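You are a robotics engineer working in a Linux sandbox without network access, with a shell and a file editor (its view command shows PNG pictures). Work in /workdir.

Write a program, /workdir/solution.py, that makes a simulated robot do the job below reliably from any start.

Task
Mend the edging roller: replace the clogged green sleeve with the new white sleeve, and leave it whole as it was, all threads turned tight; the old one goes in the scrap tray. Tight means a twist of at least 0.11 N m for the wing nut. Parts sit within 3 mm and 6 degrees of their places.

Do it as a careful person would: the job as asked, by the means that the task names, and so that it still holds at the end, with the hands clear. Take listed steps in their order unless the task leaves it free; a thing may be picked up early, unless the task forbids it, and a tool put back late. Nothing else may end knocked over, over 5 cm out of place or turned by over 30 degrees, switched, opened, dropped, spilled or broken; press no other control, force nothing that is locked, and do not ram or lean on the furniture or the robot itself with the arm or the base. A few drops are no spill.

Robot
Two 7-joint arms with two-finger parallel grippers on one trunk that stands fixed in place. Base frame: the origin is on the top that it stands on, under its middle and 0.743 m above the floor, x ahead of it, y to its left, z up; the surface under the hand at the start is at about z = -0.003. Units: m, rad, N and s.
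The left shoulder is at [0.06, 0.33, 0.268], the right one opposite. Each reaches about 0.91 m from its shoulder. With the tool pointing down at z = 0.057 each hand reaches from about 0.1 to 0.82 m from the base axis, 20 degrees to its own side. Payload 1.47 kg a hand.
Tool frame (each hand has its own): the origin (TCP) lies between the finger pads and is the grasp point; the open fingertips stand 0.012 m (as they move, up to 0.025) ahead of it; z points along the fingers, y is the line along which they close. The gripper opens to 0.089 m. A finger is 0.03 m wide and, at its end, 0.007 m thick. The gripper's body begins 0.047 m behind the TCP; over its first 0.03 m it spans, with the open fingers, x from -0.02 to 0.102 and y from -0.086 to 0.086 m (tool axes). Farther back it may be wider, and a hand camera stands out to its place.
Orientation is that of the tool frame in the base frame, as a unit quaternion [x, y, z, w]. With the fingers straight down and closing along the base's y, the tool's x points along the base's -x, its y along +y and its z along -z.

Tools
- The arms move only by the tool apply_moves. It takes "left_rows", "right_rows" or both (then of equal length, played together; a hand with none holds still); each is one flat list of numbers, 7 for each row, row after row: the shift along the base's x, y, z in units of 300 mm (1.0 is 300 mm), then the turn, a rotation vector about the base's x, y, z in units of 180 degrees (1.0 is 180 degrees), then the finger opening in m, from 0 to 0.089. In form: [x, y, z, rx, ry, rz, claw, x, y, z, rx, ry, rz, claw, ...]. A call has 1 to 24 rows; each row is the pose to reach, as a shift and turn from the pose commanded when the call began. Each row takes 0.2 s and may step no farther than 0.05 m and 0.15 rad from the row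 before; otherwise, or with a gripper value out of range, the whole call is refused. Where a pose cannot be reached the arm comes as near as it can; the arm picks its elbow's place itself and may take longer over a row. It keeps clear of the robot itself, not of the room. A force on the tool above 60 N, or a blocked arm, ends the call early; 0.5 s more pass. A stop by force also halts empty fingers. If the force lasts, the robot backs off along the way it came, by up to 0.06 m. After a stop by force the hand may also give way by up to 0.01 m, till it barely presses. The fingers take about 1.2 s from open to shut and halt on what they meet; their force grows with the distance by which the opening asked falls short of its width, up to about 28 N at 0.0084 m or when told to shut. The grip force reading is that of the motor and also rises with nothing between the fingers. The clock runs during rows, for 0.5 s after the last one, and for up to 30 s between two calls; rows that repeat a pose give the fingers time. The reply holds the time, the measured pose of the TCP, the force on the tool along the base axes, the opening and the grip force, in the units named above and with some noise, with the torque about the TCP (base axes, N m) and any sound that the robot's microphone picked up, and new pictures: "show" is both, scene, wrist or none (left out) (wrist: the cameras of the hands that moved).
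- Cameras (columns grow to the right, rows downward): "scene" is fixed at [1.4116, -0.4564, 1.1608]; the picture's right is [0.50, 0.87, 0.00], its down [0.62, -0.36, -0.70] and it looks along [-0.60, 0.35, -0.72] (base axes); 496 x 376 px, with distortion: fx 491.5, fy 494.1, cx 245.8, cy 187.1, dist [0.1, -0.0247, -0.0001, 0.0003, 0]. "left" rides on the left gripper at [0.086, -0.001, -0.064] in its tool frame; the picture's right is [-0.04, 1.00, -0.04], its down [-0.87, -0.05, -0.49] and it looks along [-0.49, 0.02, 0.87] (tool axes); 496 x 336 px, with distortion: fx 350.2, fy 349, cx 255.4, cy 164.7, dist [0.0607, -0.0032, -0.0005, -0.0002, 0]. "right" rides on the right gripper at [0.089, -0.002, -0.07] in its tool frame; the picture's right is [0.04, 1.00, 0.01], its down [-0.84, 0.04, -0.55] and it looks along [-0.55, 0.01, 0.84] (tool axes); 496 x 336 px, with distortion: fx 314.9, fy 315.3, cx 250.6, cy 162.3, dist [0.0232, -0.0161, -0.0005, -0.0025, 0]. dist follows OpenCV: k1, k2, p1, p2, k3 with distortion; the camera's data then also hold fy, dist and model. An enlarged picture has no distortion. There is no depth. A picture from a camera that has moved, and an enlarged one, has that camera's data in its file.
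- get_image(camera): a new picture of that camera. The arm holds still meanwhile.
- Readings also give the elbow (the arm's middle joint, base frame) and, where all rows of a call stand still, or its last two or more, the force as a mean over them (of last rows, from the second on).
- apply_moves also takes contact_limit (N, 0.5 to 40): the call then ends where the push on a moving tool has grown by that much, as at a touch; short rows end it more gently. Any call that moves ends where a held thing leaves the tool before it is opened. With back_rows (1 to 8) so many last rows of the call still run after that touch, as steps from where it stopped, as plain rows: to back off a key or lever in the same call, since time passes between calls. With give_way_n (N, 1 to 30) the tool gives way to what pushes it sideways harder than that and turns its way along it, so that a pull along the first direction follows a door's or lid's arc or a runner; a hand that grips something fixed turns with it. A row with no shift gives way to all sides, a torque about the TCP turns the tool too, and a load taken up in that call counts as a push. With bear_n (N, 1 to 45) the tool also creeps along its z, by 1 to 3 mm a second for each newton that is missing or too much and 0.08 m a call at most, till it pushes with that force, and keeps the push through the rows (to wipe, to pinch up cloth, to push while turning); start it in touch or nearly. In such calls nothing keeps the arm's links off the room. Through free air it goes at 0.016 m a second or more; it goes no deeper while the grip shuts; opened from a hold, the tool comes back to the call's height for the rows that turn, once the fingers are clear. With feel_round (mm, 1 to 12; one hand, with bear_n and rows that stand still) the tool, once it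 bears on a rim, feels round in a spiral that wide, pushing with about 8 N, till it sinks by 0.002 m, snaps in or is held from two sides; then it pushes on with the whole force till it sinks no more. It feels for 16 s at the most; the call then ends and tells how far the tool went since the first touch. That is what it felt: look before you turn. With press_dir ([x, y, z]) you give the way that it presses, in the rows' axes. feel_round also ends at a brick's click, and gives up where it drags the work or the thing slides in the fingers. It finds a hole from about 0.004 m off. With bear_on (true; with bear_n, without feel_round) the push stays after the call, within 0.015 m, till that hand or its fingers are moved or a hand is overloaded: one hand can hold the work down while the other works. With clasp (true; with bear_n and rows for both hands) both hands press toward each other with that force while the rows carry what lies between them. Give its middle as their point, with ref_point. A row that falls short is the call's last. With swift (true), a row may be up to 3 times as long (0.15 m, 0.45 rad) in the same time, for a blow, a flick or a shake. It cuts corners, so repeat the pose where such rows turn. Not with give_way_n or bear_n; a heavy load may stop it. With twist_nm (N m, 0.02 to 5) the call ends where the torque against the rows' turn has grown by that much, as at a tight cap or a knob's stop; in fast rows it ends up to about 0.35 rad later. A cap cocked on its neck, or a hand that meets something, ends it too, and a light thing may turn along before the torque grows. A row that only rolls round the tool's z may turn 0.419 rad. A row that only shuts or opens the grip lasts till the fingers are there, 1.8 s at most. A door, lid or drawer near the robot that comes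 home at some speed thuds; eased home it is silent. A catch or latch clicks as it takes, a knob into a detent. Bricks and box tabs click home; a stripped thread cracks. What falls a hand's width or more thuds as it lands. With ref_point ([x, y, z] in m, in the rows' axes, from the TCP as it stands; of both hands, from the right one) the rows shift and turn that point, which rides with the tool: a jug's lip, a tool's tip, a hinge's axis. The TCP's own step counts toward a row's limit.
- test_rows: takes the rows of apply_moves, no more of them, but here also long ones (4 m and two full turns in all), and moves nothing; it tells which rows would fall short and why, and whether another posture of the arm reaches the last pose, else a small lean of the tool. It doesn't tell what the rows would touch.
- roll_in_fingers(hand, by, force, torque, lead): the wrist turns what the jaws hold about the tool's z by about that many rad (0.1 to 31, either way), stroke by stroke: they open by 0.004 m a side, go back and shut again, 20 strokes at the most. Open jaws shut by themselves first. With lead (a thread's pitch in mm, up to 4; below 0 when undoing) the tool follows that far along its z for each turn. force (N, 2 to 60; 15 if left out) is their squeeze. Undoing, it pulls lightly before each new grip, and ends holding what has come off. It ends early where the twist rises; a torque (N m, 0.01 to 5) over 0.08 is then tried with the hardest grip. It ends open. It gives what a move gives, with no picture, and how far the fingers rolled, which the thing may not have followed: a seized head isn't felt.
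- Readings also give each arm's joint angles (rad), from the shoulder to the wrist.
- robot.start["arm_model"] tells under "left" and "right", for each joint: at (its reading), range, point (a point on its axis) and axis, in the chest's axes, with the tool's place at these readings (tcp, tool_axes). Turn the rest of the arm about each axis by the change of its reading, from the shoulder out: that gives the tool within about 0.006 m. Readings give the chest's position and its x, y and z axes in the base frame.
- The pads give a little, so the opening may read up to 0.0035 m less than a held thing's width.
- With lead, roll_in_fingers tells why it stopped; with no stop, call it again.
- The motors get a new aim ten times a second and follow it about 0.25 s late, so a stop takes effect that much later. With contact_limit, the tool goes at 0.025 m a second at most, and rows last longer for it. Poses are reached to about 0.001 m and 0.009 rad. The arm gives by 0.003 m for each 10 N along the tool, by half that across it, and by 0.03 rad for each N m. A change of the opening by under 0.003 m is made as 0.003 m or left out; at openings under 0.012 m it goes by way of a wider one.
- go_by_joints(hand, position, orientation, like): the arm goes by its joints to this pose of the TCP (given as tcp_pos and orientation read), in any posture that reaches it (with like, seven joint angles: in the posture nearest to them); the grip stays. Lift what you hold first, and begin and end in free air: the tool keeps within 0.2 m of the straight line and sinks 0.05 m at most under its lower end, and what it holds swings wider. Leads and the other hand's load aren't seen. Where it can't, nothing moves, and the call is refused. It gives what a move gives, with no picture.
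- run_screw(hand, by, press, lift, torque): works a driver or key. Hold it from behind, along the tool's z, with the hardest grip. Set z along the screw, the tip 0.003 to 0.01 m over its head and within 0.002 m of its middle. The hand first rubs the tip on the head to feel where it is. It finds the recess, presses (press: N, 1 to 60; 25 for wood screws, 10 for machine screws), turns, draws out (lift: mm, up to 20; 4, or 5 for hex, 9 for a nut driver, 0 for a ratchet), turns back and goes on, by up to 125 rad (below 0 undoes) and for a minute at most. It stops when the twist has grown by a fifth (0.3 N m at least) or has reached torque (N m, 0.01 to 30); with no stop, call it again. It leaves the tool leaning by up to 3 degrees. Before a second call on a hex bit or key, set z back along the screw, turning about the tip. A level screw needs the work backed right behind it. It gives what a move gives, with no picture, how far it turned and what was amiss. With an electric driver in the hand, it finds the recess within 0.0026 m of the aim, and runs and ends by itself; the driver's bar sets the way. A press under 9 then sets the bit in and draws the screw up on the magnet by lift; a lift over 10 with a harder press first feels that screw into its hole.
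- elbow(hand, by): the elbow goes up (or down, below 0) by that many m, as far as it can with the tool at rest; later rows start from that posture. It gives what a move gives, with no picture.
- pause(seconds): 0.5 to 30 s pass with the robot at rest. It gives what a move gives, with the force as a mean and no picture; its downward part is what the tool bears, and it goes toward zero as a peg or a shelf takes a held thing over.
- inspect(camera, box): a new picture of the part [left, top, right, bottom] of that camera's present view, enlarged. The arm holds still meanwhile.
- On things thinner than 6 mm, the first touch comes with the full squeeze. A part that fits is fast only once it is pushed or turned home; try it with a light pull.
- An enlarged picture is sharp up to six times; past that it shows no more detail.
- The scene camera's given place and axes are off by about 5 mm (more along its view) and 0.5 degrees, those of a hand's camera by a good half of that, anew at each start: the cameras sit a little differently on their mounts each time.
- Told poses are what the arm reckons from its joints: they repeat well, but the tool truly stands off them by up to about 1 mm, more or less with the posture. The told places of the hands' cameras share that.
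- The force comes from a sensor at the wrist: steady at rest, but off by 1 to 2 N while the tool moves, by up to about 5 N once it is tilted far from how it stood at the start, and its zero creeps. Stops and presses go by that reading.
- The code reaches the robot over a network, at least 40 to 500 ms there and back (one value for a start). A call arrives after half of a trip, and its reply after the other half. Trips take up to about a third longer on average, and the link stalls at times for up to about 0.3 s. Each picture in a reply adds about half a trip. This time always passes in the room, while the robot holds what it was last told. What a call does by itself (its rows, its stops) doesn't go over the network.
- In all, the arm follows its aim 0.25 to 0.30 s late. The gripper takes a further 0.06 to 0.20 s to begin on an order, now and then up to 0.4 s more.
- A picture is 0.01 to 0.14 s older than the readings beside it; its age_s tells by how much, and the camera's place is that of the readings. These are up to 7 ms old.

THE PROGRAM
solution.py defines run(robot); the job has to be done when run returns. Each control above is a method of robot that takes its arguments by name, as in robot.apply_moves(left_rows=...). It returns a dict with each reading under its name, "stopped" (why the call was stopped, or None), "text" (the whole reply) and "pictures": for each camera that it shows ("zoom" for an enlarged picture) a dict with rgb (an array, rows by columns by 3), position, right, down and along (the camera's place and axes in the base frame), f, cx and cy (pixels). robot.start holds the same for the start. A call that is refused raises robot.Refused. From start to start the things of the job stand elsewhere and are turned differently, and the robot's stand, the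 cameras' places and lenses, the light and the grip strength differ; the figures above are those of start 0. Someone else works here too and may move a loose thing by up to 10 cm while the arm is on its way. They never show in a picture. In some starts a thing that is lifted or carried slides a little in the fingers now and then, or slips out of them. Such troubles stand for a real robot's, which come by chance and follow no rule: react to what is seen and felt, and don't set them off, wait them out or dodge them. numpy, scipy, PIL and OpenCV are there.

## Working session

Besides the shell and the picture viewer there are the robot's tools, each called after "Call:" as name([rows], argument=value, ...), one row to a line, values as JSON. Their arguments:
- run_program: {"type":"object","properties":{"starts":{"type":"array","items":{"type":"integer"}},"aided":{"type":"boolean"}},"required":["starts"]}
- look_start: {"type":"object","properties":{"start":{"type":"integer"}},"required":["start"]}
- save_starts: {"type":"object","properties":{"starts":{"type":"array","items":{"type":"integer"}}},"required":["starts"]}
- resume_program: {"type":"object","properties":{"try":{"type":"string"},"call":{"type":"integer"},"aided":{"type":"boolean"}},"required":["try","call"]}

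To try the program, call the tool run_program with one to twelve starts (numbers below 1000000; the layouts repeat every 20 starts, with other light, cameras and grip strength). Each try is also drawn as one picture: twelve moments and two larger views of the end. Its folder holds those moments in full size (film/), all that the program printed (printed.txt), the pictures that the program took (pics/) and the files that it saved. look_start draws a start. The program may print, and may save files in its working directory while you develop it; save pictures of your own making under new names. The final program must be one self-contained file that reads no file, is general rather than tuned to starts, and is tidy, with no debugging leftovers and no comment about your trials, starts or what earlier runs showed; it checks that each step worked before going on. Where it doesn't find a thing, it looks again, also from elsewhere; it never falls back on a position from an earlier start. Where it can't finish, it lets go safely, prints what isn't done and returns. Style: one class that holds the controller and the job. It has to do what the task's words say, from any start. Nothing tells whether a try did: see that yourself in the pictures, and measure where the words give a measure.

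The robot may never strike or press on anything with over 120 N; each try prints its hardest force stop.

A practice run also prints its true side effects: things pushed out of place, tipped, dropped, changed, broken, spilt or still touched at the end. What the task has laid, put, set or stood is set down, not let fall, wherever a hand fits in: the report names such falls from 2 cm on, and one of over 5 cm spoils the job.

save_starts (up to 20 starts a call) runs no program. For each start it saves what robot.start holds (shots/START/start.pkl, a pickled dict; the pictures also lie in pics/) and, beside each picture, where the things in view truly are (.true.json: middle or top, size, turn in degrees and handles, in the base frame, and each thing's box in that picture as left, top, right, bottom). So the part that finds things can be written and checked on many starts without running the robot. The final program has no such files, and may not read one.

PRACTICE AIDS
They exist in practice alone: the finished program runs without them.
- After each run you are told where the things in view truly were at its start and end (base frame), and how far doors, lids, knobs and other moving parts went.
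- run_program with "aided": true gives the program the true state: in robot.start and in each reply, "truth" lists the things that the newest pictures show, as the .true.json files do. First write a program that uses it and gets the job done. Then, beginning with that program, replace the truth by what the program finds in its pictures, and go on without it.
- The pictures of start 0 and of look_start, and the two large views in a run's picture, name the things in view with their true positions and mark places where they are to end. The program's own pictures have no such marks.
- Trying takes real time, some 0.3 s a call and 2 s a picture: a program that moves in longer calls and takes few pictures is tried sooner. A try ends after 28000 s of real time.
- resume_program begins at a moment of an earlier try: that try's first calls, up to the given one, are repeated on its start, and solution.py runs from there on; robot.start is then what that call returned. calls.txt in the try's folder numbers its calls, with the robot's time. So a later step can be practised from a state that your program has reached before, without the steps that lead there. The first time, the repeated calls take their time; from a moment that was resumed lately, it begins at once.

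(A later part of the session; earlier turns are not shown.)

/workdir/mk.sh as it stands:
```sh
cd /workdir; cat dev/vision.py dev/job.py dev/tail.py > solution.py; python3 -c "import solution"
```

```bash
cd /workdir && sed -n 1,420p dev/job.py
```

```text
def tool_axes(azimuth, tilt=0.0):
    """The tool's axes with its camera toward azimuth; tilt swings the fingers that way from straight down."""
    return turned(UP * azimuth) @ np.diag([1.0, -1.0, -1.0]) @ turned([0, tilt, 0])


def nearest(angle, to, period=2 * np.pi):
    """The angle, changed by whole periods to lie as near as can be to another."""
    return (angle - to + period / 2) % period + to - period / 2


def bearing_of(vector):
    return np.arctan2(vector[1], vector[0])


def with_height(point, z):
    return np.array([point[0], point[1], z])


def hand_balls(position, azimuth, tilt, opening):
    """Balls (x, y, z, radius) that fill out the hand in this pose."""
    balls = [(0.085, 0, -0.075, 0.03), (0.045, 0, -0.09, 0.035)]
    for side in (-1, 1):
        balls += [(0, side * 0.035, -0.09, 0.045), (0, side * (opening / 2 + 0.02), -0.03, 0.024)]
        balls += [(x, side * (opening / 2 + 0.004), 0.015, 0.008) for x in (-0.009, 0.009)]
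    balls = np.array(balls)
    return np.column_stack([position + balls[:, :3] @ tool_axes(azimuth, tilt).T, balls[:, 3]])


def require(condition, complaint):
    if not condition:
        raise RuntimeError(complaint)


class RollerRepair:
    """The robot's controller and the job. A step that fails raises RuntimeError and is tried again."""

    def __init__(self, robot):
        self.robot = robot
        self.reading = robot.start
        self.aim, self.aim_axes, self.lens = {}, {}, {}
        self.rows = []
        self.lens_error = {LEFT: np.zeros(6), RIGHT: np.zeros(6)}
        for hand in (LEFT, RIGHT):
            self.adopt_measured_pose(hand, WIDE_OPEN)
            position, axes = self.measured(hand)
            view = make_view(robot.start["pictures"][hand])
            self.lens[hand] = dict(view, eye=(view["eye"] - position) @ axes, axes=axes.T @ view["axes"])
        self.held = {LEFT: None, RIGHT: None}
        self.hold = {}                      # the foot of the held part in each hand's frame
        self.scale = 1.0
        self.axle = np.zeros(3)             # where the axle's line meets the board
        self.handle = None                  # bearing of the roller's handle
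        self.tray = None
        self.stack = {name: foot for name, foot in SEAT.items() if name != "new sleeve"}
        self.loose = {}                     # pose of each part that lies about
        self.lost = None                    # a part that has to be looked for
        self.unloaded = robot.start         # the readings from just before the nut was gripped
        self.calibrated = self.scrapped = self.tight = self.finished = False

    # Moving

    def call(self, control, **arguments):
        reply = getattr(self.robot, control)(**arguments)
        if "left_tcp_pos" in reply:
            self.reading = reply
        return reply

    def measured(self, hand):
        return (np.array(self.reading[hand + "_tcp_pos"]),
                Rotation.from_quat(self.reading[hand + "_orientation"]).as_matrix())

    def gap(self, hand):
        return self.reading[hand + "_finger_gap"]

    def force(self, hand):
        return np.array(self.reading[hand + "_ft_force"])

    @staticmethod
    def neutral(hand, position):
        """The azimuth at which the wrist is in the middle of its range."""
        return bearing_of(position - SHOULDER[hand])

    def adopt_measured_pose(self, hand, opening):
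        position, axes = self.measured(hand)
        azimuth = nearest(bearing_of(axes[:, 1]) + np.pi / 2, self.neutral(hand, position))
        self.aim[hand] = np.r_[position, azimuth, np.arctan2(axes[2, 0], -axes[2, 2]), opening]
        self.aim_axes[hand] = axes

    def plan(self, hand, to=None, by=0.0, azimuth=None, tilt=None, opening=None, step=0.04, turn_step=0.4):
        """Add a straight leg to the next move. A row is x, y, z, azimuth, tilt and opening."""
        if not self.rows and not np.allclose(self.aim_axes[hand], tool_axes(*self.aim[hand][3:5])):
            self.rows = [self.aim[hand]]
        start = self.rows[-1] if self.rows else self.aim[hand]
        end = np.r_[(start[:3] if to is None else to) + by,
                    [old if new is None else new for old, new in zip(start[3:], (azimuth, tilt, opening))]]
        end[5] = np.clip(end[5], 0, WIDE_OPEN)
        shift, turn = np.linalg.norm((end - start)[:3]), np.linalg.norm((end - start)[3:5])
        if shift > 2 * MM or max(abs(start[4]), abs(end[4])) > 0.005:
            turn_step = min(turn_step, 0.14)
        count = int(np.ceil(max(shift / step, turn / turn_step, 1)))
        self.rows += list(np.linspace(np.r_[start[:5], end[5]], end, count + 1)[1:])

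    def move(self, hand, feel=None, **leg):
        """Play the planned legs and this one. Tells whether a stop that was asked for in feel ended it."""
        self.plan(hand, **leg)
        rows, self.rows = self.rows, []
        for batch in np.array_split(rows, (len(rows) + 23) // 24):
            start, end = self.aim[hand], batch[-1]
            numbers = [np.r_[(row[:3] - start[:3]) / 0.3,
                             Rotation.from_matrix(tool_axes(*row[3:5]) @ self.aim_axes[hand].T).as_rotvec() / np.pi,
                             row[5]] for row in batch]
            reply = self.call("apply_moves", **{hand + "_rows": np.ravel(numbers).tolist()}, **(feel or {}))
            stopped, position = reply["stopped"], self.measured(hand)[0]
            self.aim[hand], self.aim_axes[hand] = end.copy(), tool_axes(*end[3:5])
            if stopped and "row's line" in stopped:
                way = unit((end - start)[:3])
                self.aim[hand][:3] = start[:3] + way * ((position - start[:3]) @ way)
            elif stopped or "out of reach" in reply["text"]:
                self.adopt_measured_pose(hand, end[5])
            self.check_grip(hand)
            if stopped:
                require(feel, f"the {hand} hand was stopped on its way")
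                return True
            require(feel or np.linalg.norm(position - end[:3]) < 0.015, f"the {hand} hand cannot reach its place")
        return False

    def creep(self, hand, to, limit=5.0, step=5 * MM):
        """Go slowly toward a place, and tell whether a touch ended it."""
        return self.move(hand, {"contact_limit": limit}, to=to, step=step)

    def travel(self, hand, position, azimuth=None, opening=None):
        """Go above a place, high enough to pass over everything; an empty hand points its fingers down."""
        hanging = -self.to_foot(hand)[2] if self.held[hand] else 0.0
        high = with_height(position, max(self.level(AXLE_TIP) + max(0.06, hanging + 0.024), position[2]))
        if self.aim[hand][2] < high[2] - 0.02:
            self.plan(hand, to=with_height(self.aim[hand], high[2]))
        middle = self.neutral(hand, position)
        limits = middle - ROLL_RANGE, middle + ROLL_RANGE
        self.plan(hand, to=high, tilt=None if self.held[hand] else 0.0, azimuth=np.clip(self.aim[hand][3], *limits),
                  opening=opening)
        self.plan(hand, azimuth=None if azimuth is None else np.clip(nearest(azimuth, middle), *limits))
        self.move(hand)
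        reached = self.measured(hand)[0]
        self.aim[hand][:3] = np.clip(high, reached - BACKLASH, reached + BACKLASH)
        self.untwist(hand)

    def swing(self, hand, position, azimuth, tilt, like=None):
        """Go to a pose by the joints, if there is a way; the posture is the one given, or all in one plane."""
        joints = self.reading[hand + "_joint angles"]
        middle, side = self.neutral(hand, position), 1 if hand == LEFT else -1
        plain = [-side * middle, 0.0, 0.0, joints[3], 0.0, joints[5], side * (azimuth - middle)]
        with suppress(self.robot.Refused):
            reply = self.call("go_by_joints", hand=hand, position=position.tolist(), like=like or plain,
                              orientation=Rotation.from_matrix(tool_axes(azimuth, tilt)).as_quat().tolist())
            self.aim[hand][:5], self.aim_axes[hand] = [*position, azimuth, tilt], tool_axes(azimuth, tilt)
            if reply["stopped"]:
                self.adopt_measured_pose(hand, self.aim[hand][5])
            self.check_grip(hand)
            require(not reply["stopped"], f"the {hand} hand was stopped on its way")

    def untwist(self, hand):
        """If the upper arm has drifted round, turn it back, lest the shoulder reach its stop."""
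        joints = self.reading[hand + "_joint angles"]
        if abs(joints[2]) > 0.45:
            aim = self.aim[hand].copy()
            for like in (joints, None):
                self.swing(hand, aim[:3] + UP * 0.05, *aim[3:5], like)
            self.move(hand, to=aim[:3])

    def width(self, name):
        return GRIP[name][1] * self.scale * MM

    def grips(self, hand, name):
        return abs(self.gap(hand) - self.width(name)) < min(4 * MM, 0.6 * self.width(name))

    def close_on(self, hand, name):
        self.move(hand, opening=0.0)
        require(self.grips(hand, name), f"the fingers missed the {name}")

    def take(self, hand, name, foot):
        """Grip a part whose foot is at this place; from now on it rides with the hand."""
        self.close_on(hand, name)
        self.held[hand] = name
        self.hold[hand] = (foot - self.measured(hand)[0]) @ self.aim_axes[hand] * [1, 0, 1]
        self.loose.pop(name, None)
        self.stack.pop(name, None)

    def to_foot(self, hand):
        """The way from the TCP to the foot of the part that the hand holds."""
        return self.aim_axes[hand] @ self.hold[hand]

    def check_grip(self, hand):
        name = self.held[hand]
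        if name and not self.grips(hand, name):
            self.held[hand] = None
            self.mark_lost(name, self.aim[hand])
            raise RuntimeError(f"the {name} slipped out of the fingers")

    def mark_lost(self, name, place):
        self.lost = name
        self.stack.pop(name, None)
        self.loose[name] = {"origin": with_height(place, self.level(0)), "axes": UPRIGHT}

    def release(self, hand):
        self.held[hand] = None
        self.move(hand, opening=self.gap(hand) + 0.02)

    def withdraw(self, hand):
        """Open the hand, draw it back along its fingers and take it to its place of rest."""
        if np.linalg.norm(self.aim[hand][:3] - REST[hand]) < 0.01:
            return
        if self.aim[hand][5] == 0:
            self.release(hand)
        if self.aim[hand][2] < self.level(AXLE_TIP) + 0.05:
            self.move(hand, by=-self.aim_axes[hand][:, 2] * 0.08, step=0.02)
        elif hand == LEFT:
            self.untwist(hand)
        if hand == RIGHT and abs(self.aim[hand][4]) > 0.5:
            self.move(hand, to=REST[hand], tilt=0.0)
        self.travel(hand, REST[hand])

    # Knowing the place

    def level(self, height):
        """The z of a height above the board that is given in the roller's proportions."""
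        return self.axle[2] + height * self.scale * MM

    def on_axle(self, height):
        return with_height(self.axle, self.level(height))

    def length(self, name):
        return PROFILE[name][-1][0] * self.scale * MM

    def middle(self, name, pose):
        return pose["origin"] + pose["axes"][:, 2] * self.length(name) / 2

    def grip_height(self, name):
        """How far the TCP is above the foot of a part that the fingers hold from above."""
        return GRIP[name][0] * self.scale * MM + fingertip(self.width(name))

    def clearance(self, balls, ignored=None):
        """The least distance between the balls and the things on the board."""
        along, across = heading(self.handle), heading(self.handle + np.pi / 2)
        posts = [(self.axle + (along * u + across * v + UP * top) * self.scale * MM, radius)
                 for u, v, radius, top in FRAME[ignored == "axle":]]
        posts += [(pose["origin"] + UP * (PROFILE[name][-1][0] + 9) * self.scale * MM, RADIUS[name])
                  for name, pose in self.loose.items() if name != ignored]
        return min(np.min(np.maximum(np.linalg.norm(balls[:, :2] - top[:2], axis=1) - radius * self.scale * MM,
                                     balls[:, 2] - top[2]) - balls[:, 3]) for top, radius in posts)

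    def roomiest(self, position, azimuths, opening, ignored=None, tilt=0.0):
        """The first azimuth at which the hand has ample room, or else the best; and that room."""
        rooms = [min(self.clearance(hand_balls(position, azimuth, tilt, opening), ignored), AMPLE)
                 for azimuth in azimuths]
        return azimuths[np.argmax(rooms)], max(rooms)

    def azimuths(self, hand, position):
        """The azimuths that the wrist allows at a place, the nearest to the present one first."""
        allowed = self.neutral(hand, position) + np.linspace(-ROLL_RANGE, ROLL_RANGE, 29)
        return sorted(allowed, key=lambda azimuth: abs(azimuth - self.aim[hand][3]))

    def free_spot(self, hand, name):
        """A place on the board with room for a part and the hand, and the hand's azimuth there."""
        choices = []
        for across in (-0.1, 0.1, -0.035, 0.035):
            for along in np.arange(-0.03, -0.25, -0.01):
                spot = self.axle + heading(self.handle) * along + heading(self.handle + np.pi / 2) * across
                if spot[0] > 0.17:
                    azimuth, room = self.roomiest(spot + UP * self.grip_height(name), self.azimuths(hand, spot)[::2],
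                                                  self.width(name) + 0.02)
                    own = self.clearance(np.array([[*spot, RADIUS[name] * self.scale * MM]]))
                    choices.append((min(room, own), spot, azimuth))
        return max(choices, key=lambda choice: choice[0])[1:]

    # Seeing

    def look(self, hand, target, half_width):
        """An enlarged picture of the target from this hand's camera."""
        position, axes = self.measured(hand)
        lens, local = self.lens[hand], (target - position) @ axes
        size = np.array(lens["rgb"].shape[1::-1])
        share = lens["focal"][0] * half_width / np.linalg.norm(local - lens["eye"]) / size[0]
        half = size * np.clip(share, 1 / 12, 1 / 2)
        middle = np.clip(project(lens, local), half, size - half)
        reply = self.call("inspect", camera=hand, box=np.r_[middle - half, middle + half].astype(int).tolist())
        return dict(make_view(reply["pictures"]["zoom"], self.lens_error[hand]), hand=(position, axes, self.gap(hand)))

    def stack_model(self):
        return {name: foot for name, foot in self.stack.items() if name != "nut"}

    def find_roller(self, scales):
        """Find the roller's rough place and size from one vantage after another."""
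        model = dict(list(self.stack_model().items())[-4:])
        for vantage in VANTAGES:
            self.travel(LEFT, vantage, np.pi, WIDE_OPEN)
            ahead = with_height(vantage + heading(0.0) * 0.13, self.level(0))
            view = self.look(LEFT, ahead, 1.0)
            score, axle, scale = max(((*scan(view, model, ahead, 0.32, UPRIGHT, scale), scale) for scale in scales),
                                     key=lambda found: found[0])
            redness, handle = find_handle(view, axle, scale)
            if score > 0.25 and redness > 0.3:
                self.axle, self.scale, self.handle = axle, scale, handle
                return
        raise RuntimeError("the roller is nowhere to be seen")

    def circle_axle(self, count):
        """Pictures of the top of the stack, taken from all round."""
        name, foot = list(self.stack.items())[-1]
        top = self.on_axle(min(foot + PROFILE[name][-1][0], 165))
        azimuths = self.neutral(LEFT, self.axle) + (np.arange(count) - (count - 1) / 2) * 2 * np.pi / count
        views = []
        for azimuth in azimuths[::1 if self.aim[LEFT][3] < azimuths.mean() else -1]:
            self.travel(LEFT, self.axle, azimuth, 0.07)
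            views.append(self.look(LEFT, top, 0.065))
        return views

    def fit_camera(self, around, others, scales):
        """Fit the roller's place and the left camera's error to views from all round, and others.

        The camera's error turns with the hand, so the axle is in the middle of where the views show it.
        """
        model = self.stack_model()
        _, places, scale = max(((*zip(*(scan(view, model, self.axle, 0.025, UPRIGHT, scale) for view in around)), scale)
                                for scale in scales), key=lambda found: sum(found[0]))
        fit = {"origin": np.mean(places, 0), "scale": scale}
        error = np.r_[np.mean([(fit["origin"] - place) @ view["axes"] for place, view in zip(places, around)], 0), 0, 0, 0]
        for views in (around, around + others):
            fit = refine([corrected(view, error) for view in views], model, fit["origin"], UPRIGHT, fit["scale"],
                         freedom(LEVEL * 5 * MM, scale=np.std(scales), camera=True))
            error += fit["error"]
        require(fit["quality"] > 0.35, "the roller does not look as it should")
        self.axle, self.scale = fit["origin"], fit["scale"]
        return error

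    def read_nut(self, views):
        """The pose of the wing nut on the axle."""
        seat, lifts = self.on_axle(SEAT["nut"] + 4), grid([UP], [7 * MM], 0.4 * MM)
        yaws = np.arange(0, 180, 4) * DEG
        scores = np.array([np.mean([match(view, {"nut": 0}, seat, turned(UP * yaw), self.scale, lifts, 1.5)
                                    for view in views], 0) for yaw in yaws])
        i, j = np.unravel_index(scores.argmax(), scores.shape)
        if scores[i, j] < LEAST_SCORE["nut"]:
            self.mark_lost("nut", self.axle)
            raise RuntimeError("the wing nut is not on the axle")
        return refine(views, {"nut": 0}, seat + lifts[j], turned(UP * yaws[i]), self.scale,
                      freedom(np.eye(3) * MM, [UP * 0.1]))

    def touch_down(self, expected):
        """The height at which the left fingertips meet something, near the expected one."""
        reach = fingertip(self.gap(LEFT))
        require(not self.creep(LEFT, with_height(self.aim[LEFT], expected + reach + 0.018)), "something is in the way")
        require(self.creep(LEFT, with_height(self.aim[LEFT], expected + reach - 0.02), 3.0, 1.7 * MM), "nothing was felt")
        height = self.measured(LEFT)[0][2] - reach
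        self.move(LEFT, by=UP * 0.012)
        return height

    def measure_roller(self):
        """Measure the roller's place by sight, its size by touch, and with them the left camera's error."""
        self.lens_error[LEFT] = np.zeros(6)
        self.untwist(LEFT)
        self.travel(RIGHT, REST[RIGHT], 0.0)
        self.find_roller(SCALES)
        self.travel(LEFT, self.on_axle(AXLE_TIP) + UP * 0.16)
        others = [self.look(LEFT, self.on_axle(GUARD_DISC), 0.08)]
        around = self.circle_axle(3)
        error = self.fit_camera(around, [], SCALES)
        nut = self.read_nut([corrected(view, error) for view in around])
        self.travel(LEFT, self.axle, nearest(bearing_of(nut["axes"][:, 0]), self.neutral(LEFT, self.axle), np.pi), 0.038)
        disc = self.touch_down(self.level(GUARD_DISC))
        self.move(LEFT, opening=WIDE_OPEN)
        others.append(self.look(LEFT, with_height(self.axle, disc), 0.065))
        self.lens_error[LEFT] = error
        self.search("new sleeve", self.axle - heading(self.handle) * 0.1)
        self.travel(LEFT, *self.free_spot(LEFT, "spacer"), 0.018)
        self.move(LEFT, to=with_height(self.aim[LEFT], self.level(0) + 0.07), step=0.025)
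        self.axle[2] = self.touch_down(disc - GUARD_DISC * self.scale * MM)
        self.lens_error[LEFT] = self.fit_camera(around, others, [(disc - self.axle[2]) / (GUARD_DISC * MM)])
        self.loose["new sleeve"]["origin"][2] = self.level(0)
        self.calibrated = True

    def check_stack(self):
        """Look at the stack from two sides: note where the axle is now, and check that the top part is seated."""
        model = self.stack_model()
        views = self.circle_axle(2)
        places = [scan(view, model, self.axle, 0.02, UPRIGHT, self.scale)[1] for view in views]
        fit = refine(views, model, np.mean(places, 0), UPRIGHT, self.scale, freedom(np.eye(3) * 3 * MM))
        if fit["quality"] < 0.35 or abs(fit["origin"][2] - self.axle[2]) > 2 * MM:
            top = list(self.stack)[-1]
            self.find_roller([self.scale])
            if top in GRIP:
                self.mark_lost(top, self.axle)
            raise RuntimeError(f"the {top} does not sit where it should")
        self.axle[:2] = fit["origin"][:2]
        return views

    def sight(self, name, middle, reach=0.012, lean=0.0, share=1.0, hand=LEFT):
        """Look for a part whose middle is within reach of a point; its pose, or None.

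        A share below 1 lets a less clear match pass.
        """
        view = self.look(hand, middle, 1.4 * (reach + max(RADIUS[name] * MM, self.length(name) / 2)))
        model, half = {name: 0}, self.length(name) / 2
        _, origin, axes = max(((*scan(view, model, middle - axes[:, 2] * half, reach, axes, self.scale), axes)
                               for axes in attitudes(name, lean)), key=lambda found: found[0])
        fit = refine([view], model, origin, axes, self.scale, freedom(LEVEL * 3 * MM, [UP * 0.1]))
        score = match(view, model, fit["origin"], fit["axes"], self.scale, np.zeros((1, 3)), 0.7)[0]
        return dict(fit, view=view, lean=lean, score=score) if score > share * LEAST_SCORE[name] else None

    def examine(self, name, pose):
        """Look at a likely part from two sides, which also tells its height; its pose, or None."""
        views, scores, middle = [], [], self.middle(name, pose)
        for side in (-1, 1):
            self.travel(LEFT, middle, self.neutral(LEFT, middle) + side * np.pi / 2, WIDE_OPEN)
            ray = unit(pose["view"]["eye"] - middle)
            view = self.look(LEFT, middle, 0.05 + self.length(name))
            shifts = grid([ray], [0.03], 0.3 * MM)
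            middle = middle + shifts[match(view, {name: 0}, pose["origin"], pose["axes"], self.scale, shifts).argmax()]
            pose = self.sight(name, middle, lean=pose["lean"], share=0.8)
```

```bash
cd /workdir && sed -n 421,1000p dev/job.py; cat dev/tail.py; cat lg.sh
```

```text
            if not pose:
                return None
            views.append(pose["view"])
            scores.append(pose["score"])
            middle = self.middle(name, pose)
        fit = refine(views, {name: 0}, pose["origin"], pose["axes"], self.scale, freedom(np.eye(3) * 3 * MM, [UP * 0.1]))
        return dict(pose, **fit) if np.mean(scores) > LEAST_SCORE[name] else None

    def search(self, name, last):
        """Search ever farther round a place for a loose part, from one side after another."""
        places = sorted(with_height(last, self.level(0)) + grid(LEVEL, [0.24, 0.24], 0.08),
                        key=lambda place: np.linalg.norm(place - last))
        vantage = with_height(np.clip(last[:2], [0.25, -0.05], [0.5, 0.3]), self.level(AXLE_TIP) + 0.16)
        for azimuth in self.neutral(LEFT, vantage) + np.array([-45, 45, 135, -135]) * DEG:
            for lean, height in RESTS[name]:
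                for place in places:
                    ahead, aside = (vantage - place)[:2] @ turned(UP * azimuth)[:2, :2]
                    if abs(aside) > ahead + 0.13 or ahead < -0.05 or place[0] < 0.1:
                        continue
                    if np.linalg.norm(self.aim[LEFT][:4] - np.r_[vantage, azimuth]) > 0.01:
                        self.travel(LEFT, vantage, azimuth, WIDE_OPEN)
                    pose = self.sight(name, place + UP * height * self.scale * MM, 0.04, lean * DEG, 0.7)
                    pose = pose and self.sight(name, self.middle(name, pose), lean=lean * DEG, share=0.8)
                    pose = pose and self.examine(name, pose)
                    if pose and not self.is_other_sleeve(name, pose):
                        self.loose[name] = pose
                        return pose
        raise RuntimeError(f"the {name} is nowhere to be seen")

    def is_other_sleeve(self, name, pose):
        """The two sleeves have the same shape, and are told apart by where each is known to be."""
        places = [other["origin"] for key, other in self.loose.items() if key != name and PROFILE[key] is SLEEVE]
        places += [self.axle, self.tray] if self.scrapped else [self.axle]
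        return PROFILE[name] is SLEEVE and np.linalg.norm((places - self.middle(name, pose))[:, :2], axis=1).min() < 0.045

    def find(self, name):
        """The pose of a loose part, which is looked for first where it stood last."""
        last = self.loose[name]["origin"]
        self.travel(LEFT, last, self.neutral(LEFT, last) - np.pi / 2, WIDE_OPEN)
        self.loose[name] = self.sight(name, last + UP * self.length(name) / 2) or self.search(name, last)
        return self.loose[name]

    def find_lost(self):
        """Look for the lost part in the tray, on the axle, and round the place where it was lost."""
        name = self.lost
        if name == "old sleeve" and self.tray is not None and self.sleeve_in_tray():
            self.scrapped = True
            del self.loose[name]
        elif self.find_on_axle(name):
            del self.loose[name]
        else:
            self.search(name, self.loose[name]["origin"])
        self.lost = None

    def find_on_axle(self, name):
        """Tell whether a part is at the top of the stack, and if so note its height."""
        self.travel(LEFT, self.axle, opening=WIDE_OPEN)
        feet = np.arange(SEAT[name], SEAT[name] + 16 if PROFILE[name] is SLEEVE else AXLE_TIP, 4)
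        poses = [self.sight(name, self.on_axle(foot) + UP * self.length(name) / 2, share=0.8) for foot in feet]
        pose = max(poses, key=lambda found: found["score"] if found else 0)
        pose = pose and self.examine(name, pose)
        lift = (pose["origin"][2] - self.level(SEAT[name])) / (self.scale * MM) if pose else -np.inf
        if lift > -3:
            self.stack[name] = SEAT[name] + (lift if lift > 1.5 else 0)
        return name in self.stack

    # Handling loose parts

    def pick_up(self, name):
        """Take a loose part with the left hand, making sure on the way down that it is still there."""
        pose = self.find(name)
        opening, grasp = self.width(name) + 0.024, pose["origin"] + UP * self.grip_height(name)
        azimuths = self.azimuths(LEFT, grasp)
        if name == "nut":
            wings = bearing_of(pose["axes"][:, 0])
            azimuths = [a for a in wings + np.arange(-2, 3) * np.pi if abs(a - self.neutral(LEFT, grasp)) < ROLL_RANGE]
        self.travel(LEFT, grasp, self.roomiest(grasp, azimuths, opening, name)[0], opening)
        self.move(LEFT, to=grasp + UP * 0.05, step=0.025)
        pose = self.still_there(name, pose, 4 * MM)
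        grasp = pose["origin"] + UP * self.grip_height(name)
        self.move(LEFT, to=grasp + UP * 0.03,
                  azimuth=nearest(bearing_of(pose["axes"][:, 0]), self.aim[LEFT][3], np.pi) if name == "nut" else None)
        require(not self.creep(LEFT, grasp), f"the fingers met something on the way to the {name}")
        self.still_there(name, pose, 2 * MM)
        self.take(LEFT, name, pose["origin"])

    def still_there(self, name, pose, tolerance):
        seen = self.sight(name, self.middle(name, pose), share=0.8)
        require(seen and np.linalg.norm(seen["origin"] - pose["origin"]) < tolerance, f"the {name} has been moved")
        return seen

    def park(self, hand):
        """Set what the hand holds down on the board."""
        name = self.held[hand]
        spot, azimuth = self.free_spot(hand, name)
        self.travel(hand, spot, azimuth)
        standing = spot - self.to_foot(hand)
        self.move(hand, to=standing + UP * 0.04, step=0.025)
        self.creep(hand, standing - UP * 0.01, 2.5, 2 * MM)
        self.release(hand)
        self.loose[name] = {"origin": spot, "axes": UPRIGHT}
        self.move(hand, by=UP * 0.04, step=0.02)

    # Taking the roller apart

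    def grip_nut(self):
        """Take the nut on the axle by its wings."""
        nut = self.read_nut(self.check_stack())
        azimuth = nearest(bearing_of(nut["axes"][:, 0]), self.neutral(LEFT, self.axle), np.pi)
        self.travel(LEFT, self.axle, azimuth, 0.02)
        require(not self.creep(LEFT, with_height(self.axle, nut["origin"][2] + self.grip_height("nut"))),
                "the fingers met something on the way to the nut")
        self.unloaded = self.reading
        self.close_on(LEFT, "nut")

    def regrip_nut(self, azimuth):
        """Let go of the wings, turn back to this azimuth and take them again."""
        self.plan(LEFT, opening=0.05 * self.scale)
        self.move(LEFT, azimuth=azimuth)
        self.unloaded = self.reading
        self.close_on(LEFT, "nut")

    def nut_load(self, sensor):
        """The upright part of the force or torque that the gripped nut puts on the left hand."""
        return self.reading[sensor][2] - self.unloaded[sensor][2]

    def plan_turn(self, azimuth, turn_step=0.4):
        """Plan a turn of the gripped nut that follows the thread."""
        self.plan(LEFT, by=UP * PITCH * (azimuth - self.aim[LEFT][3]) / (2 * np.pi), azimuth=azimuth, turn_step=turn_step)

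    def nut_holds(self):
        """Pull lightly at the nut; if the thread holds it, go back."""
        for pulled in (2 * MM, 4 * MM):
            self.move(LEFT, by=UP * 2 * MM)
            if self.nut_load("left_ft_force") < -1.3:
                self.plan(LEFT, by=-UP * pulled)
                return True
        return False

    def unscrew_nut(self):
        """Undo the nut in half turns till it comes free in the fingers."""
        middle = self.neutral(LEFT, self.axle)
        self.grip_nut()
        self.tight = False
        for _ in range(MOST_STROKES):
            self.plan_turn(middle + np.pi / 2)
            if not self.nut_holds():
                self.take(LEFT, "nut", self.aim[LEFT][:3] - UP * self.grip_height("nut"))
                return
            self.regrip_nut(middle - np.pi / 2)
        raise RuntimeError("the wing nut does not come off")

    def grip_on_axle(self, name):
        """Take hold of the top part; the plug is eased out while the right hand holds the sleeve."""
        self.check_stack()
        self.travel(LEFT, self.axle, opening=self.width(name) + 0.02)
        if name == "plug":
            self.steady_sleeve()
        foot = self.on_axle(self.stack[name])
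        require(not self.creep(LEFT, foot + UP * self.grip_height(name)), f"the fingers met something above the {name}")
        self.take(LEFT, name, foot)
        if name == "plug":
            self.move(LEFT, by=UP * 0.016, step=MM)

    def lift_clear(self, hand):
        """Raise the held part above the axle's tip, and tell whether it came freely."""
        rise = self.level(AXLE_TIP) + 0.018 - (self.aim[hand][:3] + self.to_foot(hand))[2]
        return rise < MM or not self.creep(hand, self.aim[hand][:3] + UP * rise, 15.0)

    def take_off(self, name):
        """Take the top part off the axle and park it, clear of the other loose parts as they stand now."""
        for other in list(self.loose):
            self.find(other)
        if name == "nut":
            self.unscrew_nut()
        else:
            self.grip_on_axle(name)
        require(self.lift_clear(LEFT), f"the {name} sticks on the axle")
        self.withdraw(RIGHT)
        self.park(LEFT)

    def steady_sleeve(self):
        """Hold the sleeve from the side with the right hand, whose camera hangs below the left hand."""
        middle = self.on_axle(112)
        azimuth = self.roomiest(middle, np.arange(-110, -69, 10) * DEG, 0.08, "axle", -55 * DEG)[0]
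        self.travel(LEFT, self.axle, azimuth + np.pi)
        self.plan(RIGHT, azimuth=azimuth, opening=0.078)
        self.move(RIGHT, to=middle + heading(azimuth) * 0.088 + UP * 0.04, tilt=-55 * DEG)
        require(not self.creep(RIGHT, middle + heading(azimuth) * 8 * MM, 6.0), "the right hand met something")
        self.close_on(RIGHT, "old sleeve")

    def grip_old_sleeve(self):
        """Take the old sleeve with the right hand, tilted outward so that it reaches as far as the tray."""
        if "old sleeve" in self.stack:
            self.check_stack()
            foot = self.on_axle(self.stack["old sleeve"])
        else:
            foot = self.find("old sleeve")["origin"]
        self.travel(LEFT, REST[LEFT])
        azimuth = self.neutral(RIGHT, foot)
        grasp = foot + UP * 87 * self.scale * MM - heading(azimuth) * 4 * MM
        self.swing(RIGHT, with_height(grasp - heading(azimuth) * 0.06, REST[RIGHT][2]), azimuth, 0.0)
        self.plan(RIGHT, to=grasp - heading(azimuth) * 0.06 + UP * 0.09, azimuth=azimuth, tilt=45 * DEG, opening=0.08)
        self.move(RIGHT, to=grasp - heading(azimuth) * 0.06 + UP * 0.025, step=0.02)
        require(not self.creep(RIGHT, grasp, 6.0), "the right hand met something")
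        self.take(RIGHT, "old sleeve", foot)

    def face_tray(self, place):
        """Bring the tilted right hand to where its camera looks ahead at this place."""
        azimuth = self.neutral(RIGHT, place)
        self.move(RIGHT, to=with_height(place - heading(azimuth) * 0.19, self.level(AXLE_TIP) + 0.115),
                  azimuth=azimuth, tilt=45 * DEG)

    def locate_tray(self):
        """Find the tray, looking first beyond the roller's handle."""
        last = self.axle + heading(self.handle) * 0.33 if self.tray is None else self.tray
        for place in sorted(last + grid(LEVEL, [0.1, 0.2], 0.1), key=lambda place: np.linalg.norm(place - last)):
            if np.linalg.norm((place - SHOULDER[RIGHT])[:2]) < 0.93:
                self.face_tray(place)
                score, found = find_tray(self.look(RIGHT, place, 0.4), place, self.handle, 0.08)
                if score > 0.72:
                    self.tray = found
                    return
        raise RuntimeError("the scrap tray is nowhere to be seen")

    def stand_in_tray(self):
        self.locate_tray()
        azimuth = self.neutral(RIGHT, self.tray)
        spot = self.tray - heading(self.handle + 1.2) * 0.015 + UP * 4 * MM
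        standing = spot - tool_axes(azimuth, 45 * DEG) @ self.hold[RIGHT]
        self.plan(RIGHT, to=standing + UP * 0.135 - heading(azimuth) * 0.03, azimuth=azimuth)
        self.move(RIGHT, to=standing + UP * 0.055, step=0.02)
        self.creep(RIGHT, standing - UP * 0.012, 4.0, 3 * MM)
        require(self.aim[RIGHT][2] < standing[2] + 0.02, "the old sleeve met the tray's rim")
        self.release(RIGHT)
        self.mark_lost("old sleeve", spot)
        self.move(RIGHT, by=UP * 0.03 - self.aim_axes[RIGHT][:, 2] * 0.07, step=0.02)

    def sleeve_in_tray(self):
        """Whether the right hand's camera sees the old sleeve in the tray, from one side or another."""
        for aside in (0.0, -0.06, 0.06):
            self.face_tray(self.tray + heading(self.handle + np.pi / 2) * aside)
            seen = any(self.sight("old sleeve", self.tray + UP * (height * self.scale + 4) * MM, 0.04, lean * DEG, 0.9, RIGHT)
                       for lean, height in RESTS["old sleeve"])
            if seen:
                break
        self.withdraw(RIGHT)
        return seen

    def scrap_sleeve(self):
        """Lift the old sleeve off the axle, stand it in the tray and see that it is there."""
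        if not self.held[RIGHT]:
            self.grip_old_sleeve()
        require(self.lift_clear(RIGHT), "the old sleeve sticks on the axle")
        self.stand_in_tray()
        self.find_lost()

    # Putting it together

    def put_on(self, name):
        """Check the stack so far, then fetch the next part and set it on the axle."""
        self.check_stack()
        highest = self.level(SEAT[name] + SLACK[name])
        if name == "nut":
            self.travel(LEFT, self.axle, opening=0.0)
            highest = self.touch_down(self.level(AXLE_TIP)) - 2 * MM
        self.pick_up(name)
        self.lower_onto_axle(name, highest)

    def lower_onto_axle(self, name, highest):
        """Lower the held part till its foot is below the highest level allowed; where it catches, push, then feel."""
        self.travel(LEFT, self.axle, self.neutral(LEFT, self.axle) + 80 * DEG if name == "nut" else None)
        to_foot = self.to_foot(LEFT)
        self.move(LEFT, to=self.on_axle(AXLE_TIP) + UP * 0.015 - to_foot, step=0.02)
        for push, feel in ((4.0, False), (10.0, False), (4.0, True), (4.0, True)):
            if feel:
                self.feel_for_hole()
            self.creep(LEFT, with_height(self.aim[LEFT], self.level(SEAT[name] - 5) - to_foot[2]), push, 2.5 * MM)
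            if self.measured(LEFT)[0][2] + to_foot[2] < highest:
                self.plan(LEFT, by=UP * 0.5 * MM)
                self.release(LEFT)
                self.stack[name] = SEAT[name] + (SLACK[name] if name == "plug" else 0)
                self.move(LEFT, by=UP * 0.025, step=0.015)
                return
        raise RuntimeError(f"the {name} does not go onto the axle")

    def feel_for_hole(self):
        """Feel round with the held part till it sinks, then ease the sideways push."""
        self.plan(LEFT)
        self.plan(LEFT)
        self.move(LEFT, {"bear_n": 8, "feel_round": 3})
        self.adopt_measured_pose(LEFT, 0.0)
        self.move(LEFT, by=with_height(self.force(LEFT), 0) * 0.2 * MM)

    def press_plug(self):
        """Push the plug home with the fingertips, on both sides of the axle."""
        home = self.level(SEAT["guard"])
        self.travel(LEFT, self.axle, opening=0.018)
        for push in (20.0, 36.0):
            self.creep(LEFT, with_height(self.axle, home + 0.02), 4.0)
            self.creep(LEFT, with_height(self.axle, home + 0.01), push, 1.3 * MM)
            self.move(LEFT, by=UP * 0.015)
            if self.touch_down(home) < home + 1.5 * MM:
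                self.stack["plug"] = SEAT["plug"]
                return
        raise RuntimeError("the plug does not go home")

    def tighten_nut(self):
        """Turn the nut down in half turns; wherever it bears, go on slowly."""
        middle = self.neutral(LEFT, self.axle)
        self.grip_nut()
        for _ in range(MOST_STROKES):
            self.plan_turn(middle - np.pi / 2, 0.14)
            if self.move(LEFT, {"twist_nm": SNUG}) or self.nut_load("left_wrist_torque") > SNUG:
                self.tight = self.nip_up()
            if self.tight:
                self.release(LEFT)
                self.move(LEFT, by=UP * 0.025, step=0.015)
                return
            if self.aim[LEFT][3] < middle - 60 * DEG:
                self.regrip_nut(self.aim[LEFT][3] + np.pi)
        raise RuntimeError("the wing nut does not come tight")

    def nip_up(self):
        """Turn the nut in small steps for as long as it bears, and tell whether it came tight."""
        twists = [SNUG]
        while max(twists[-8:]) >= SNUG and twists[-1] < TIGHT and len(twists) < 70:
            self.move(LEFT, azimuth=self.aim[LEFT][3] - 0.012)
            twists.append(self.nut_load("left_wrist_torque"))
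        return twists[-1] >= TIGHT

    def check_nut(self):
        """See that the tight nut sits on the spacer; if it has jammed higher up, take it off again."""
        self.finished = self.read_nut(self.check_stack())["origin"][2] < self.level(SEAT["nut"]) + 2.5 * MM
        if not self.finished:
            self.take_off("nut")
            raise RuntimeError("the wing nut came tight above the spacer")

    # The job

    def free_left_hand(self):
        """Set down what the left hand carries; a part that sticks on the axle is left there."""
        self.rows = []
        name = self.held[LEFT]
        if name and not self.lift_clear(LEFT):
            self.release(LEFT)
            self.mark_lost(name, self.axle)
        if not self.held[RIGHT]:
            self.withdraw(RIGHT)
        if self.held[LEFT]:
            self.park(LEFT)
        self.withdraw(LEFT)

    def clear_hands(self):
        """Set down what the hands hold and take them away, as far as that can be done."""
        with suppress(RuntimeError, self.robot.Refused):
            self.free_left_hand()
        with suppress(RuntimeError, self.robot.Refused):
            if self.held[RIGHT] and self.lift_clear(RIGHT):
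                self.park(RIGHT)
            self.withdraw(RIGHT)

    def next_step(self):
        """Do what the state of the work calls for."""
        top, foot = list(self.stack.items())[-1]
        if self.lost:
            self.find_lost()
        elif not self.calibrated:
            self.measure_roller()
        elif not self.scrapped and top in ("hub", "old sleeve"):
            self.scrap_sleeve()
        elif not self.scrapped or foot > SEAT[top] + SLACK[top]:
            self.take_off(top)
        elif top == "plug" and foot > SEAT[top]:
            self.press_plug()
        elif top != "nut":
            self.put_on(MENDED[len(self.stack)])
        elif not self.tight:
            self.tighten_nut()
        else:
            self.check_nut()

    def undone(self):
        fitted = self.stack if self.scrapped else MENDED[:2]
        return ", ".join([*([] if self.scrapped else ["scrap the old sleeve"]),
                          *(f"fit the {name}" for name in MENDED if name not in fitted), "tighten and check the nut"])

    def run(self):
        troubles = []
        while not self.finished and len(troubles) < MOST_TROUBLES:
            try:
                if troubles:
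                    self.free_left_hand()
                while not self.finished:
                    self.next_step()
            except (RuntimeError, self.robot.Refused) as trouble:
                troubles.append(trouble)
        self.clear_hands()
        if not self.finished:
            print(f"Stopped, as {troubles[-1]}. Not done: {self.undone()}.")


def run(robot):
    RollerRepair(robot).run()


# ---- development logging ----
import pickle, time, traceback
np.set_printoptions(precision=1, suppress=True, linewidth=250)
_N={'nut':'wing nut','spacer':'brass spacer','guard':'yellow edge guard','plug':'black end plug','new sleeve':'new white sleeve','hub':'grey inner hub','old sleeve':'clogged green sleeve','tray':'scrap tray','frame':'clamped roller frame'}
_S={'n':0,'T':{},'recs':[],'said':{},'depth':0}
def _log(*a):
    with open('log.txt','a') as f: print(*a,file=f)
def _f(x):
    if isinstance(x,dict):
        if 'rgb' in x: return 'view'
        if 'origin' in x: return 'at%s yaw%.0f tilt%.0f'%(x['origin']*1000,bearing_of(x['axes'][:,0])/DEG,np.arccos(np.clip(x['axes'][2,2],-1,1))/DEG)+(' q%.2f s%.3f'%(x['quality'],x['scale']) if 'quality' in x else '')+(' sc%.2f'%x['score'] if 'score' in x else '')
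        return ','.join(f'{k}={_f(v)}' for k,v in x.items())
    if isinstance(x,np.ndarray): return str(x*1000) if x.ndim==1 else 'M'
    if isinstance(x,(float,np.floating)): return '%.4g'%x
    if isinstance(x,(list,tuple)): return '('+' '.join(_f(v) for v in x[:6])+')'
    return getattr(x,'__name__',str(x))
def _truth(r):
    for t in r.get('truth') or []: _S['T'][t['name']]=t
    for k,n in _N.items():
        t=_S['T'].get(n)
        if t:
            now=(t['centre'],t['tilt']); old=_S['said'].get(k)
            if old is None or np.linalg.norm(np.subtract(now[0],old[0]))>0.0015 or abs(now[1]-old[1])>1:
                _S['said'][k]=now; _log('      TRUE',k,np.r_[t['centre'][:2],t['foot_top_z'][0]]*1000,'yaw',t['yaw'],'tilt',t['tilt'])
def _call(self,control,_c=RollerRepair.call,**k):
    r=_c(self,control,**k); _S['n']+=1; d=self.reading
    if control in('inspect','get_image'):
        c=dict(list(r['pictures'].values())[0]); c.pop('rgb'); _log('  #%d pic'%_S['n'],k['camera']); _truth(r)
        _S['recs'].append(dict(n=_S['n'],cam=k['camera'],kind=control,pic=c,read={a:v for a,v in d.items() if a.startswith(('left_','right_'))},truth=dict(_S['T']),
            held=dict(self.held),stack=list(self.stack),scale=self.scale,axle=np.copy(self.axle),err=dict(self.lens_error),by=[f.name for f in traceback.extract_stack() if f.name[0]!='_'][-4:]))
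    else:
        h=RIGHT if 'right_rows' in k or k.get('hand')==RIGHT else LEFT; p,R=self.measured(h)
        extra=[l for l in r['text'].split('\n') if not l.startswith(('left_','right_','chest','time_s','left j','right j')) and 'changed by as much' not in l and ('stops so far' not in l or r['stopped'])]
        _log('  #%d %.0fs'%(_S['n'],d['time_s']),h[0].upper(),p*1000,'az%.0f t%.0f'%(bearing_of(R[:,0])/DEG,np.arctan2(R[2,0],-R[2,2])/DEG),'F',self.force(h),'Tz',d[h+'_wrist_torque'][2],'gap %.1f'%(self.gap(h)*1000),'STOP' if r['stopped'] else '',*(['J',np.array(d[h+'_joint angles'])] if control=='go_by_joints' or h==RIGHT else []),*(['NOTE']+extra if extra else [])); _truth(r)
    return r
RollerRepair.call=_call
def _wrap(name,pre):
    g=getattr(RollerRepair,name)
    def _w(self,*a,**k):
        if pre: _log('>',name,_f(a))
        try: r=g(self,*a,**k)
        except RuntimeError as e:
            if not hasattr(e,'said'):
                e.said=1; _log('FAIL #%d'%_S['n'],name,e); print('#%d'%_S['n'],e)
            raise
        if not pre: _log(' =',name,_f(a),'->',_f(r),_S.pop('sc',''))
        return r
    _w.__name__=name; setattr(RollerRepair,name,_w)
for _n in [n for n,v in vars(RollerRepair).items() if callable(v) and not isinstance(v,staticmethod)]:
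    if _n in('sight','examine','fit_camera','read_nut','touch_down','free_spot','held_pose'): _wrap(_n,False)
    elif _n not in '__init__ call measured gap force adopt_measured_pose plan move creep travel width grips check_grip level grip_height clearance roomiest azimuths look stack_model persist run close_on release circle_axle nut_holds regrip_nut next_step nut_load undone take to_foot on_axle length middle twist untwist withdraw still_there plan_turn face_tray'.split(): _wrap(_n,True)
def scan(*a,_g=scan,**k):
    r=_g(*a,**k); _S['sc']=max(round(float(r[0]),2),_S.get('sc',0)); return r
def refine(*a,_g=refine,**k):
    r=_g(*a,**k)
    if len(a[1])>1: _log('   refine',list(a[1])[-1],_f(r),_S.pop('sc',''))
    return r
def find_tray(*a,_g=find_tray):
    r=_g(*a); _log('   tray',_f(r)); return r
def run(robot):
    t0=time.time(); c0=time.process_time(); _truth(robot.start); job=RollerRepair(robot)
    try: job.run()
    except Exception: print(traceback.format_exc().strip().split('\n')[-1]); _log(traceback.format_exc())
    pickle.dump(_S['recs'],open('recs.pkl','wb')); print('calls',_S['n'],'pics',len(_S['recs']),'real %.0f cpu %.0f'%(time.time()-t0,time.process_time()-c0))
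#!/bin/bash
# lg.sh run_start from to
awk -v a=$2 -v b=$3 '/^ *#[0-9]+/{n=substr($1,2)+0} n>=a&&n<=b' runs/${1/_/_start}/log.txt | grep -v "^  #[0-9]* pic" | sed -E 's/ +/ /g; s/ yaw0 tilt0//; s/ s[01]\.[0-9]{3}//; s/ t-?0 / /; s/NOTE stops so far[^N]*N//; s/stopped in row [0-9]+ \([a-z]+ hand\)//; s/; the commanded.*//' | cut -c1-${4:-170}
```

```bash
cd /workdir && ./mk.sh && tail -5 solution.py && wc -l solution.py
```

```text
def run(robot):
    t0=time.time(); c0=time.process_time(); _truth(robot.start); job=RollerRepair(robot)
    try: job.run()
    except Exception: print(traceback.format_exc().strip().split('\n')[-1]); _log(traceback.format_exc())
    pickle.dump(_S['recs'],open('recs.pkl','wb')); print('calls',_S['n'],'pics',len(_S['recs']),'real %.0f cpu %.0f'%(time.time()-t0,time.process_time()-c0))
1214 solution.py
```

Call:
run_program(starts=[13,17,19,21], aided=true)

```text
start 13: the program ran to its end; ended at 871 s after 419 calls; force stops 1, the hardest at 60 N; side effects: none; picture: runs/014_start13/film.png
truly, at the start (base frame, m): new white sleeve middle [0.333, 0.147, 0.052], turned 118.0 degrees; yellow edge guard middle [0.418, 0.051, 0.16], turned 5.0 degrees; brass spacer middle [0.418, 0.051, 0.171], turned 5.0 degrees; wing nut middle [0.418, 0.051, 0.188], turned 5.0 degrees; clogged green sleeve middle [0.418, 0.051, 0.092], turned 5.0 degrees; roller scrap top [0.75, 0.082, 0.004], turned 5.0 degrees
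truly, at the end (base frame, m): new white sleeve middle [0.418, 0.052, 0.092], turned 120.0 degrees; yellow edge guard middle [0.418, 0.052, 0.16], turned -12.0 degrees; brass spacer middle [0.418, 0.052, 0.171], turned -40.0 degrees; wing nut middle [0.418, 0.051, 0.188], turned 6.0 degrees; clogged green sleeve middle [0.744, 0.064, 0.056], turned -11.0 degrees; roller scrap top [0.751, 0.082, 0.004], turned 5.0 degrees; repair board middle [0.458, 0.054, -0.004], turned 5.0 degrees; clamped roller frame middle [0.523, 0.06, 0.094], turned 5.0 degrees
#166 the plug slipped out of the fingers
calls 419 pics 89 real 1629 cpu 15

start 17: the program ran to its end; ended at 804 s after 388 calls; force stops 0; side effects: none; picture: runs/014_start17/film.png
truly, at the start (base frame, m): new white sleeve middle [0.406, 0.145, 0.056], turned -35.0 degrees; grey inner hub middle [0.424, 0.044, 0.049], turned 3.0 degrees; black end plug middle [0.424, 0.044, 0.144], turned 3.0 degrees; yellow edge guard middle [0.424, 0.044, 0.162], turned 3.0 degrees; brass spacer middle [0.424, 0.044, 0.173], turned 3.0 degrees; wing nut middle [0.424, 0.044, 0.189], turned 3.0 degrees; clogged green sleeve middle [0.424, 0.044, 0.095], turned 3.0 degrees; roller scrap top [0.751, 0.062, 0.009], turned 3.0 degrees
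truly, at the end (base frame, m): new white sleeve middle [0.423, 0.044, 0.095], turned -35.0 degrees; grey inner hub middle [0.424, 0.044, 0.049], turned 5.0 degrees; black end plug middle [0.423, 0.044, 0.144], turned 93.0 degrees; yellow edge guard middle [0.423, 0.045, 0.162], turned 2.0 degrees; brass spacer middle [0.423, 0.045, 0.172], turned -39.0 degrees; wing nut middle [0.423, 0.044, 0.189], turned 130.0 degrees; clogged green sleeve middle [0.742, 0.047, 0.06], turned -13.0 degrees; roller scrap top [0.751, 0.062, 0.009], turned 3.0 degrees; repair board middle [0.461, 0.046, 0.002], turned 3.0 degrees; clamped roller frame middle [0.525, 0.05, 0.097], turned 3.0 degrees
calls 388 pics 75 real 1518 cpu 15

start 19: the program ran to its end; ended at 818 s after 393 calls; force stops 0; side effects: none; picture: runs/014_start19/film.png
truly, at the start (base frame, m): new white sleeve middle [0.238, 0.141, 0.057], turned 142.0 degrees; black end plug middle [0.411, 0.057, 0.146], turned 6.0 degrees; yellow edge guard middle [0.411, 0.057, 0.164], turned 6.0 degrees; brass spacer middle [0.411, 0.057, 0.175], turned 6.0 degrees; wing nut middle [0.411, 0.057, 0.192], turned -75.0 degrees; clogged green sleeve middle [0.411, 0.057, 0.096], turned 6.0 degrees; roller scrap top [0.747, 0.094, 0.009], turned 6.0 degrees
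truly, at the end (base frame, m): new white sleeve middle [0.411, 0.056, 0.096], turned 142.0 degrees; black end plug middle [0.411, 0.056, 0.146], turned -29.0 degrees; yellow edge guard middle [0.411, 0.056, 0.164], turned -14.0 degrees; brass spacer middle [0.411, 0.056, 0.175], turned -40.0 degrees; wing nut middle [0.411, 0.056, 0.191], turned 135.0 degrees; clogged green sleeve middle [0.741, 0.081, 0.061], turned -10.0 degrees; roller scrap top [0.747, 0.094, 0.009], turned 6.0 degrees; repair board middle [0.447, 0.06, 0.002], turned 6.0 degrees; clamped roller frame middle [0.514, 0.068, 0.098], turned 7.0 degrees
calls 393 pics 68 real 1699 cpu 13

start 21: the program ran to its end; ended at 721 s after 380 calls; force stops 0; side effects: none; picture: runs/014_start21/film.png
truly, at the start (base frame, m): new white sleeve middle [0.388, 0.12, 0.05], turned 138.0 degrees; black end plug middle [0.527, -0.012, 0.134], turned -5.0 degrees; yellow edge guard middle [0.527, -0.012, 0.152], turned -5.0 degrees; brass spacer middle [0.527, -0.012, 0.162], turned -5.0 degrees; wing nut middle [0.527, -0.012, 0.177], turned -5.0 degrees; clogged green sleeve middle [0.527, -0.012, 0.088], turned -5.0 degrees; roller scrap top [0.856, -0.042, 0.005], turned -5.0 degrees
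truly, at the end (base frame, m): new white sleeve middle [0.528, -0.014, 0.087], turned 138.0 degrees; black end plug middle [0.528, -0.014, 0.134], turned -92.0 degrees; yellow edge guard middle [0.528, -0.013, 0.151], turned -8.0 degrees; brass spacer middle [0.528, -0.014, 0.162], turned 121.0 degrees; wing nut middle [0.528, -0.014, 0.177], turned 96.0 degrees; clogged green sleeve middle [0.844, -0.061, 0.054], turned -20.0 degrees; roller scrap top [0.856, -0.042, 0.005], turned -5.0 degrees
calls 380 pics 65 real 1407 cpu 14
```

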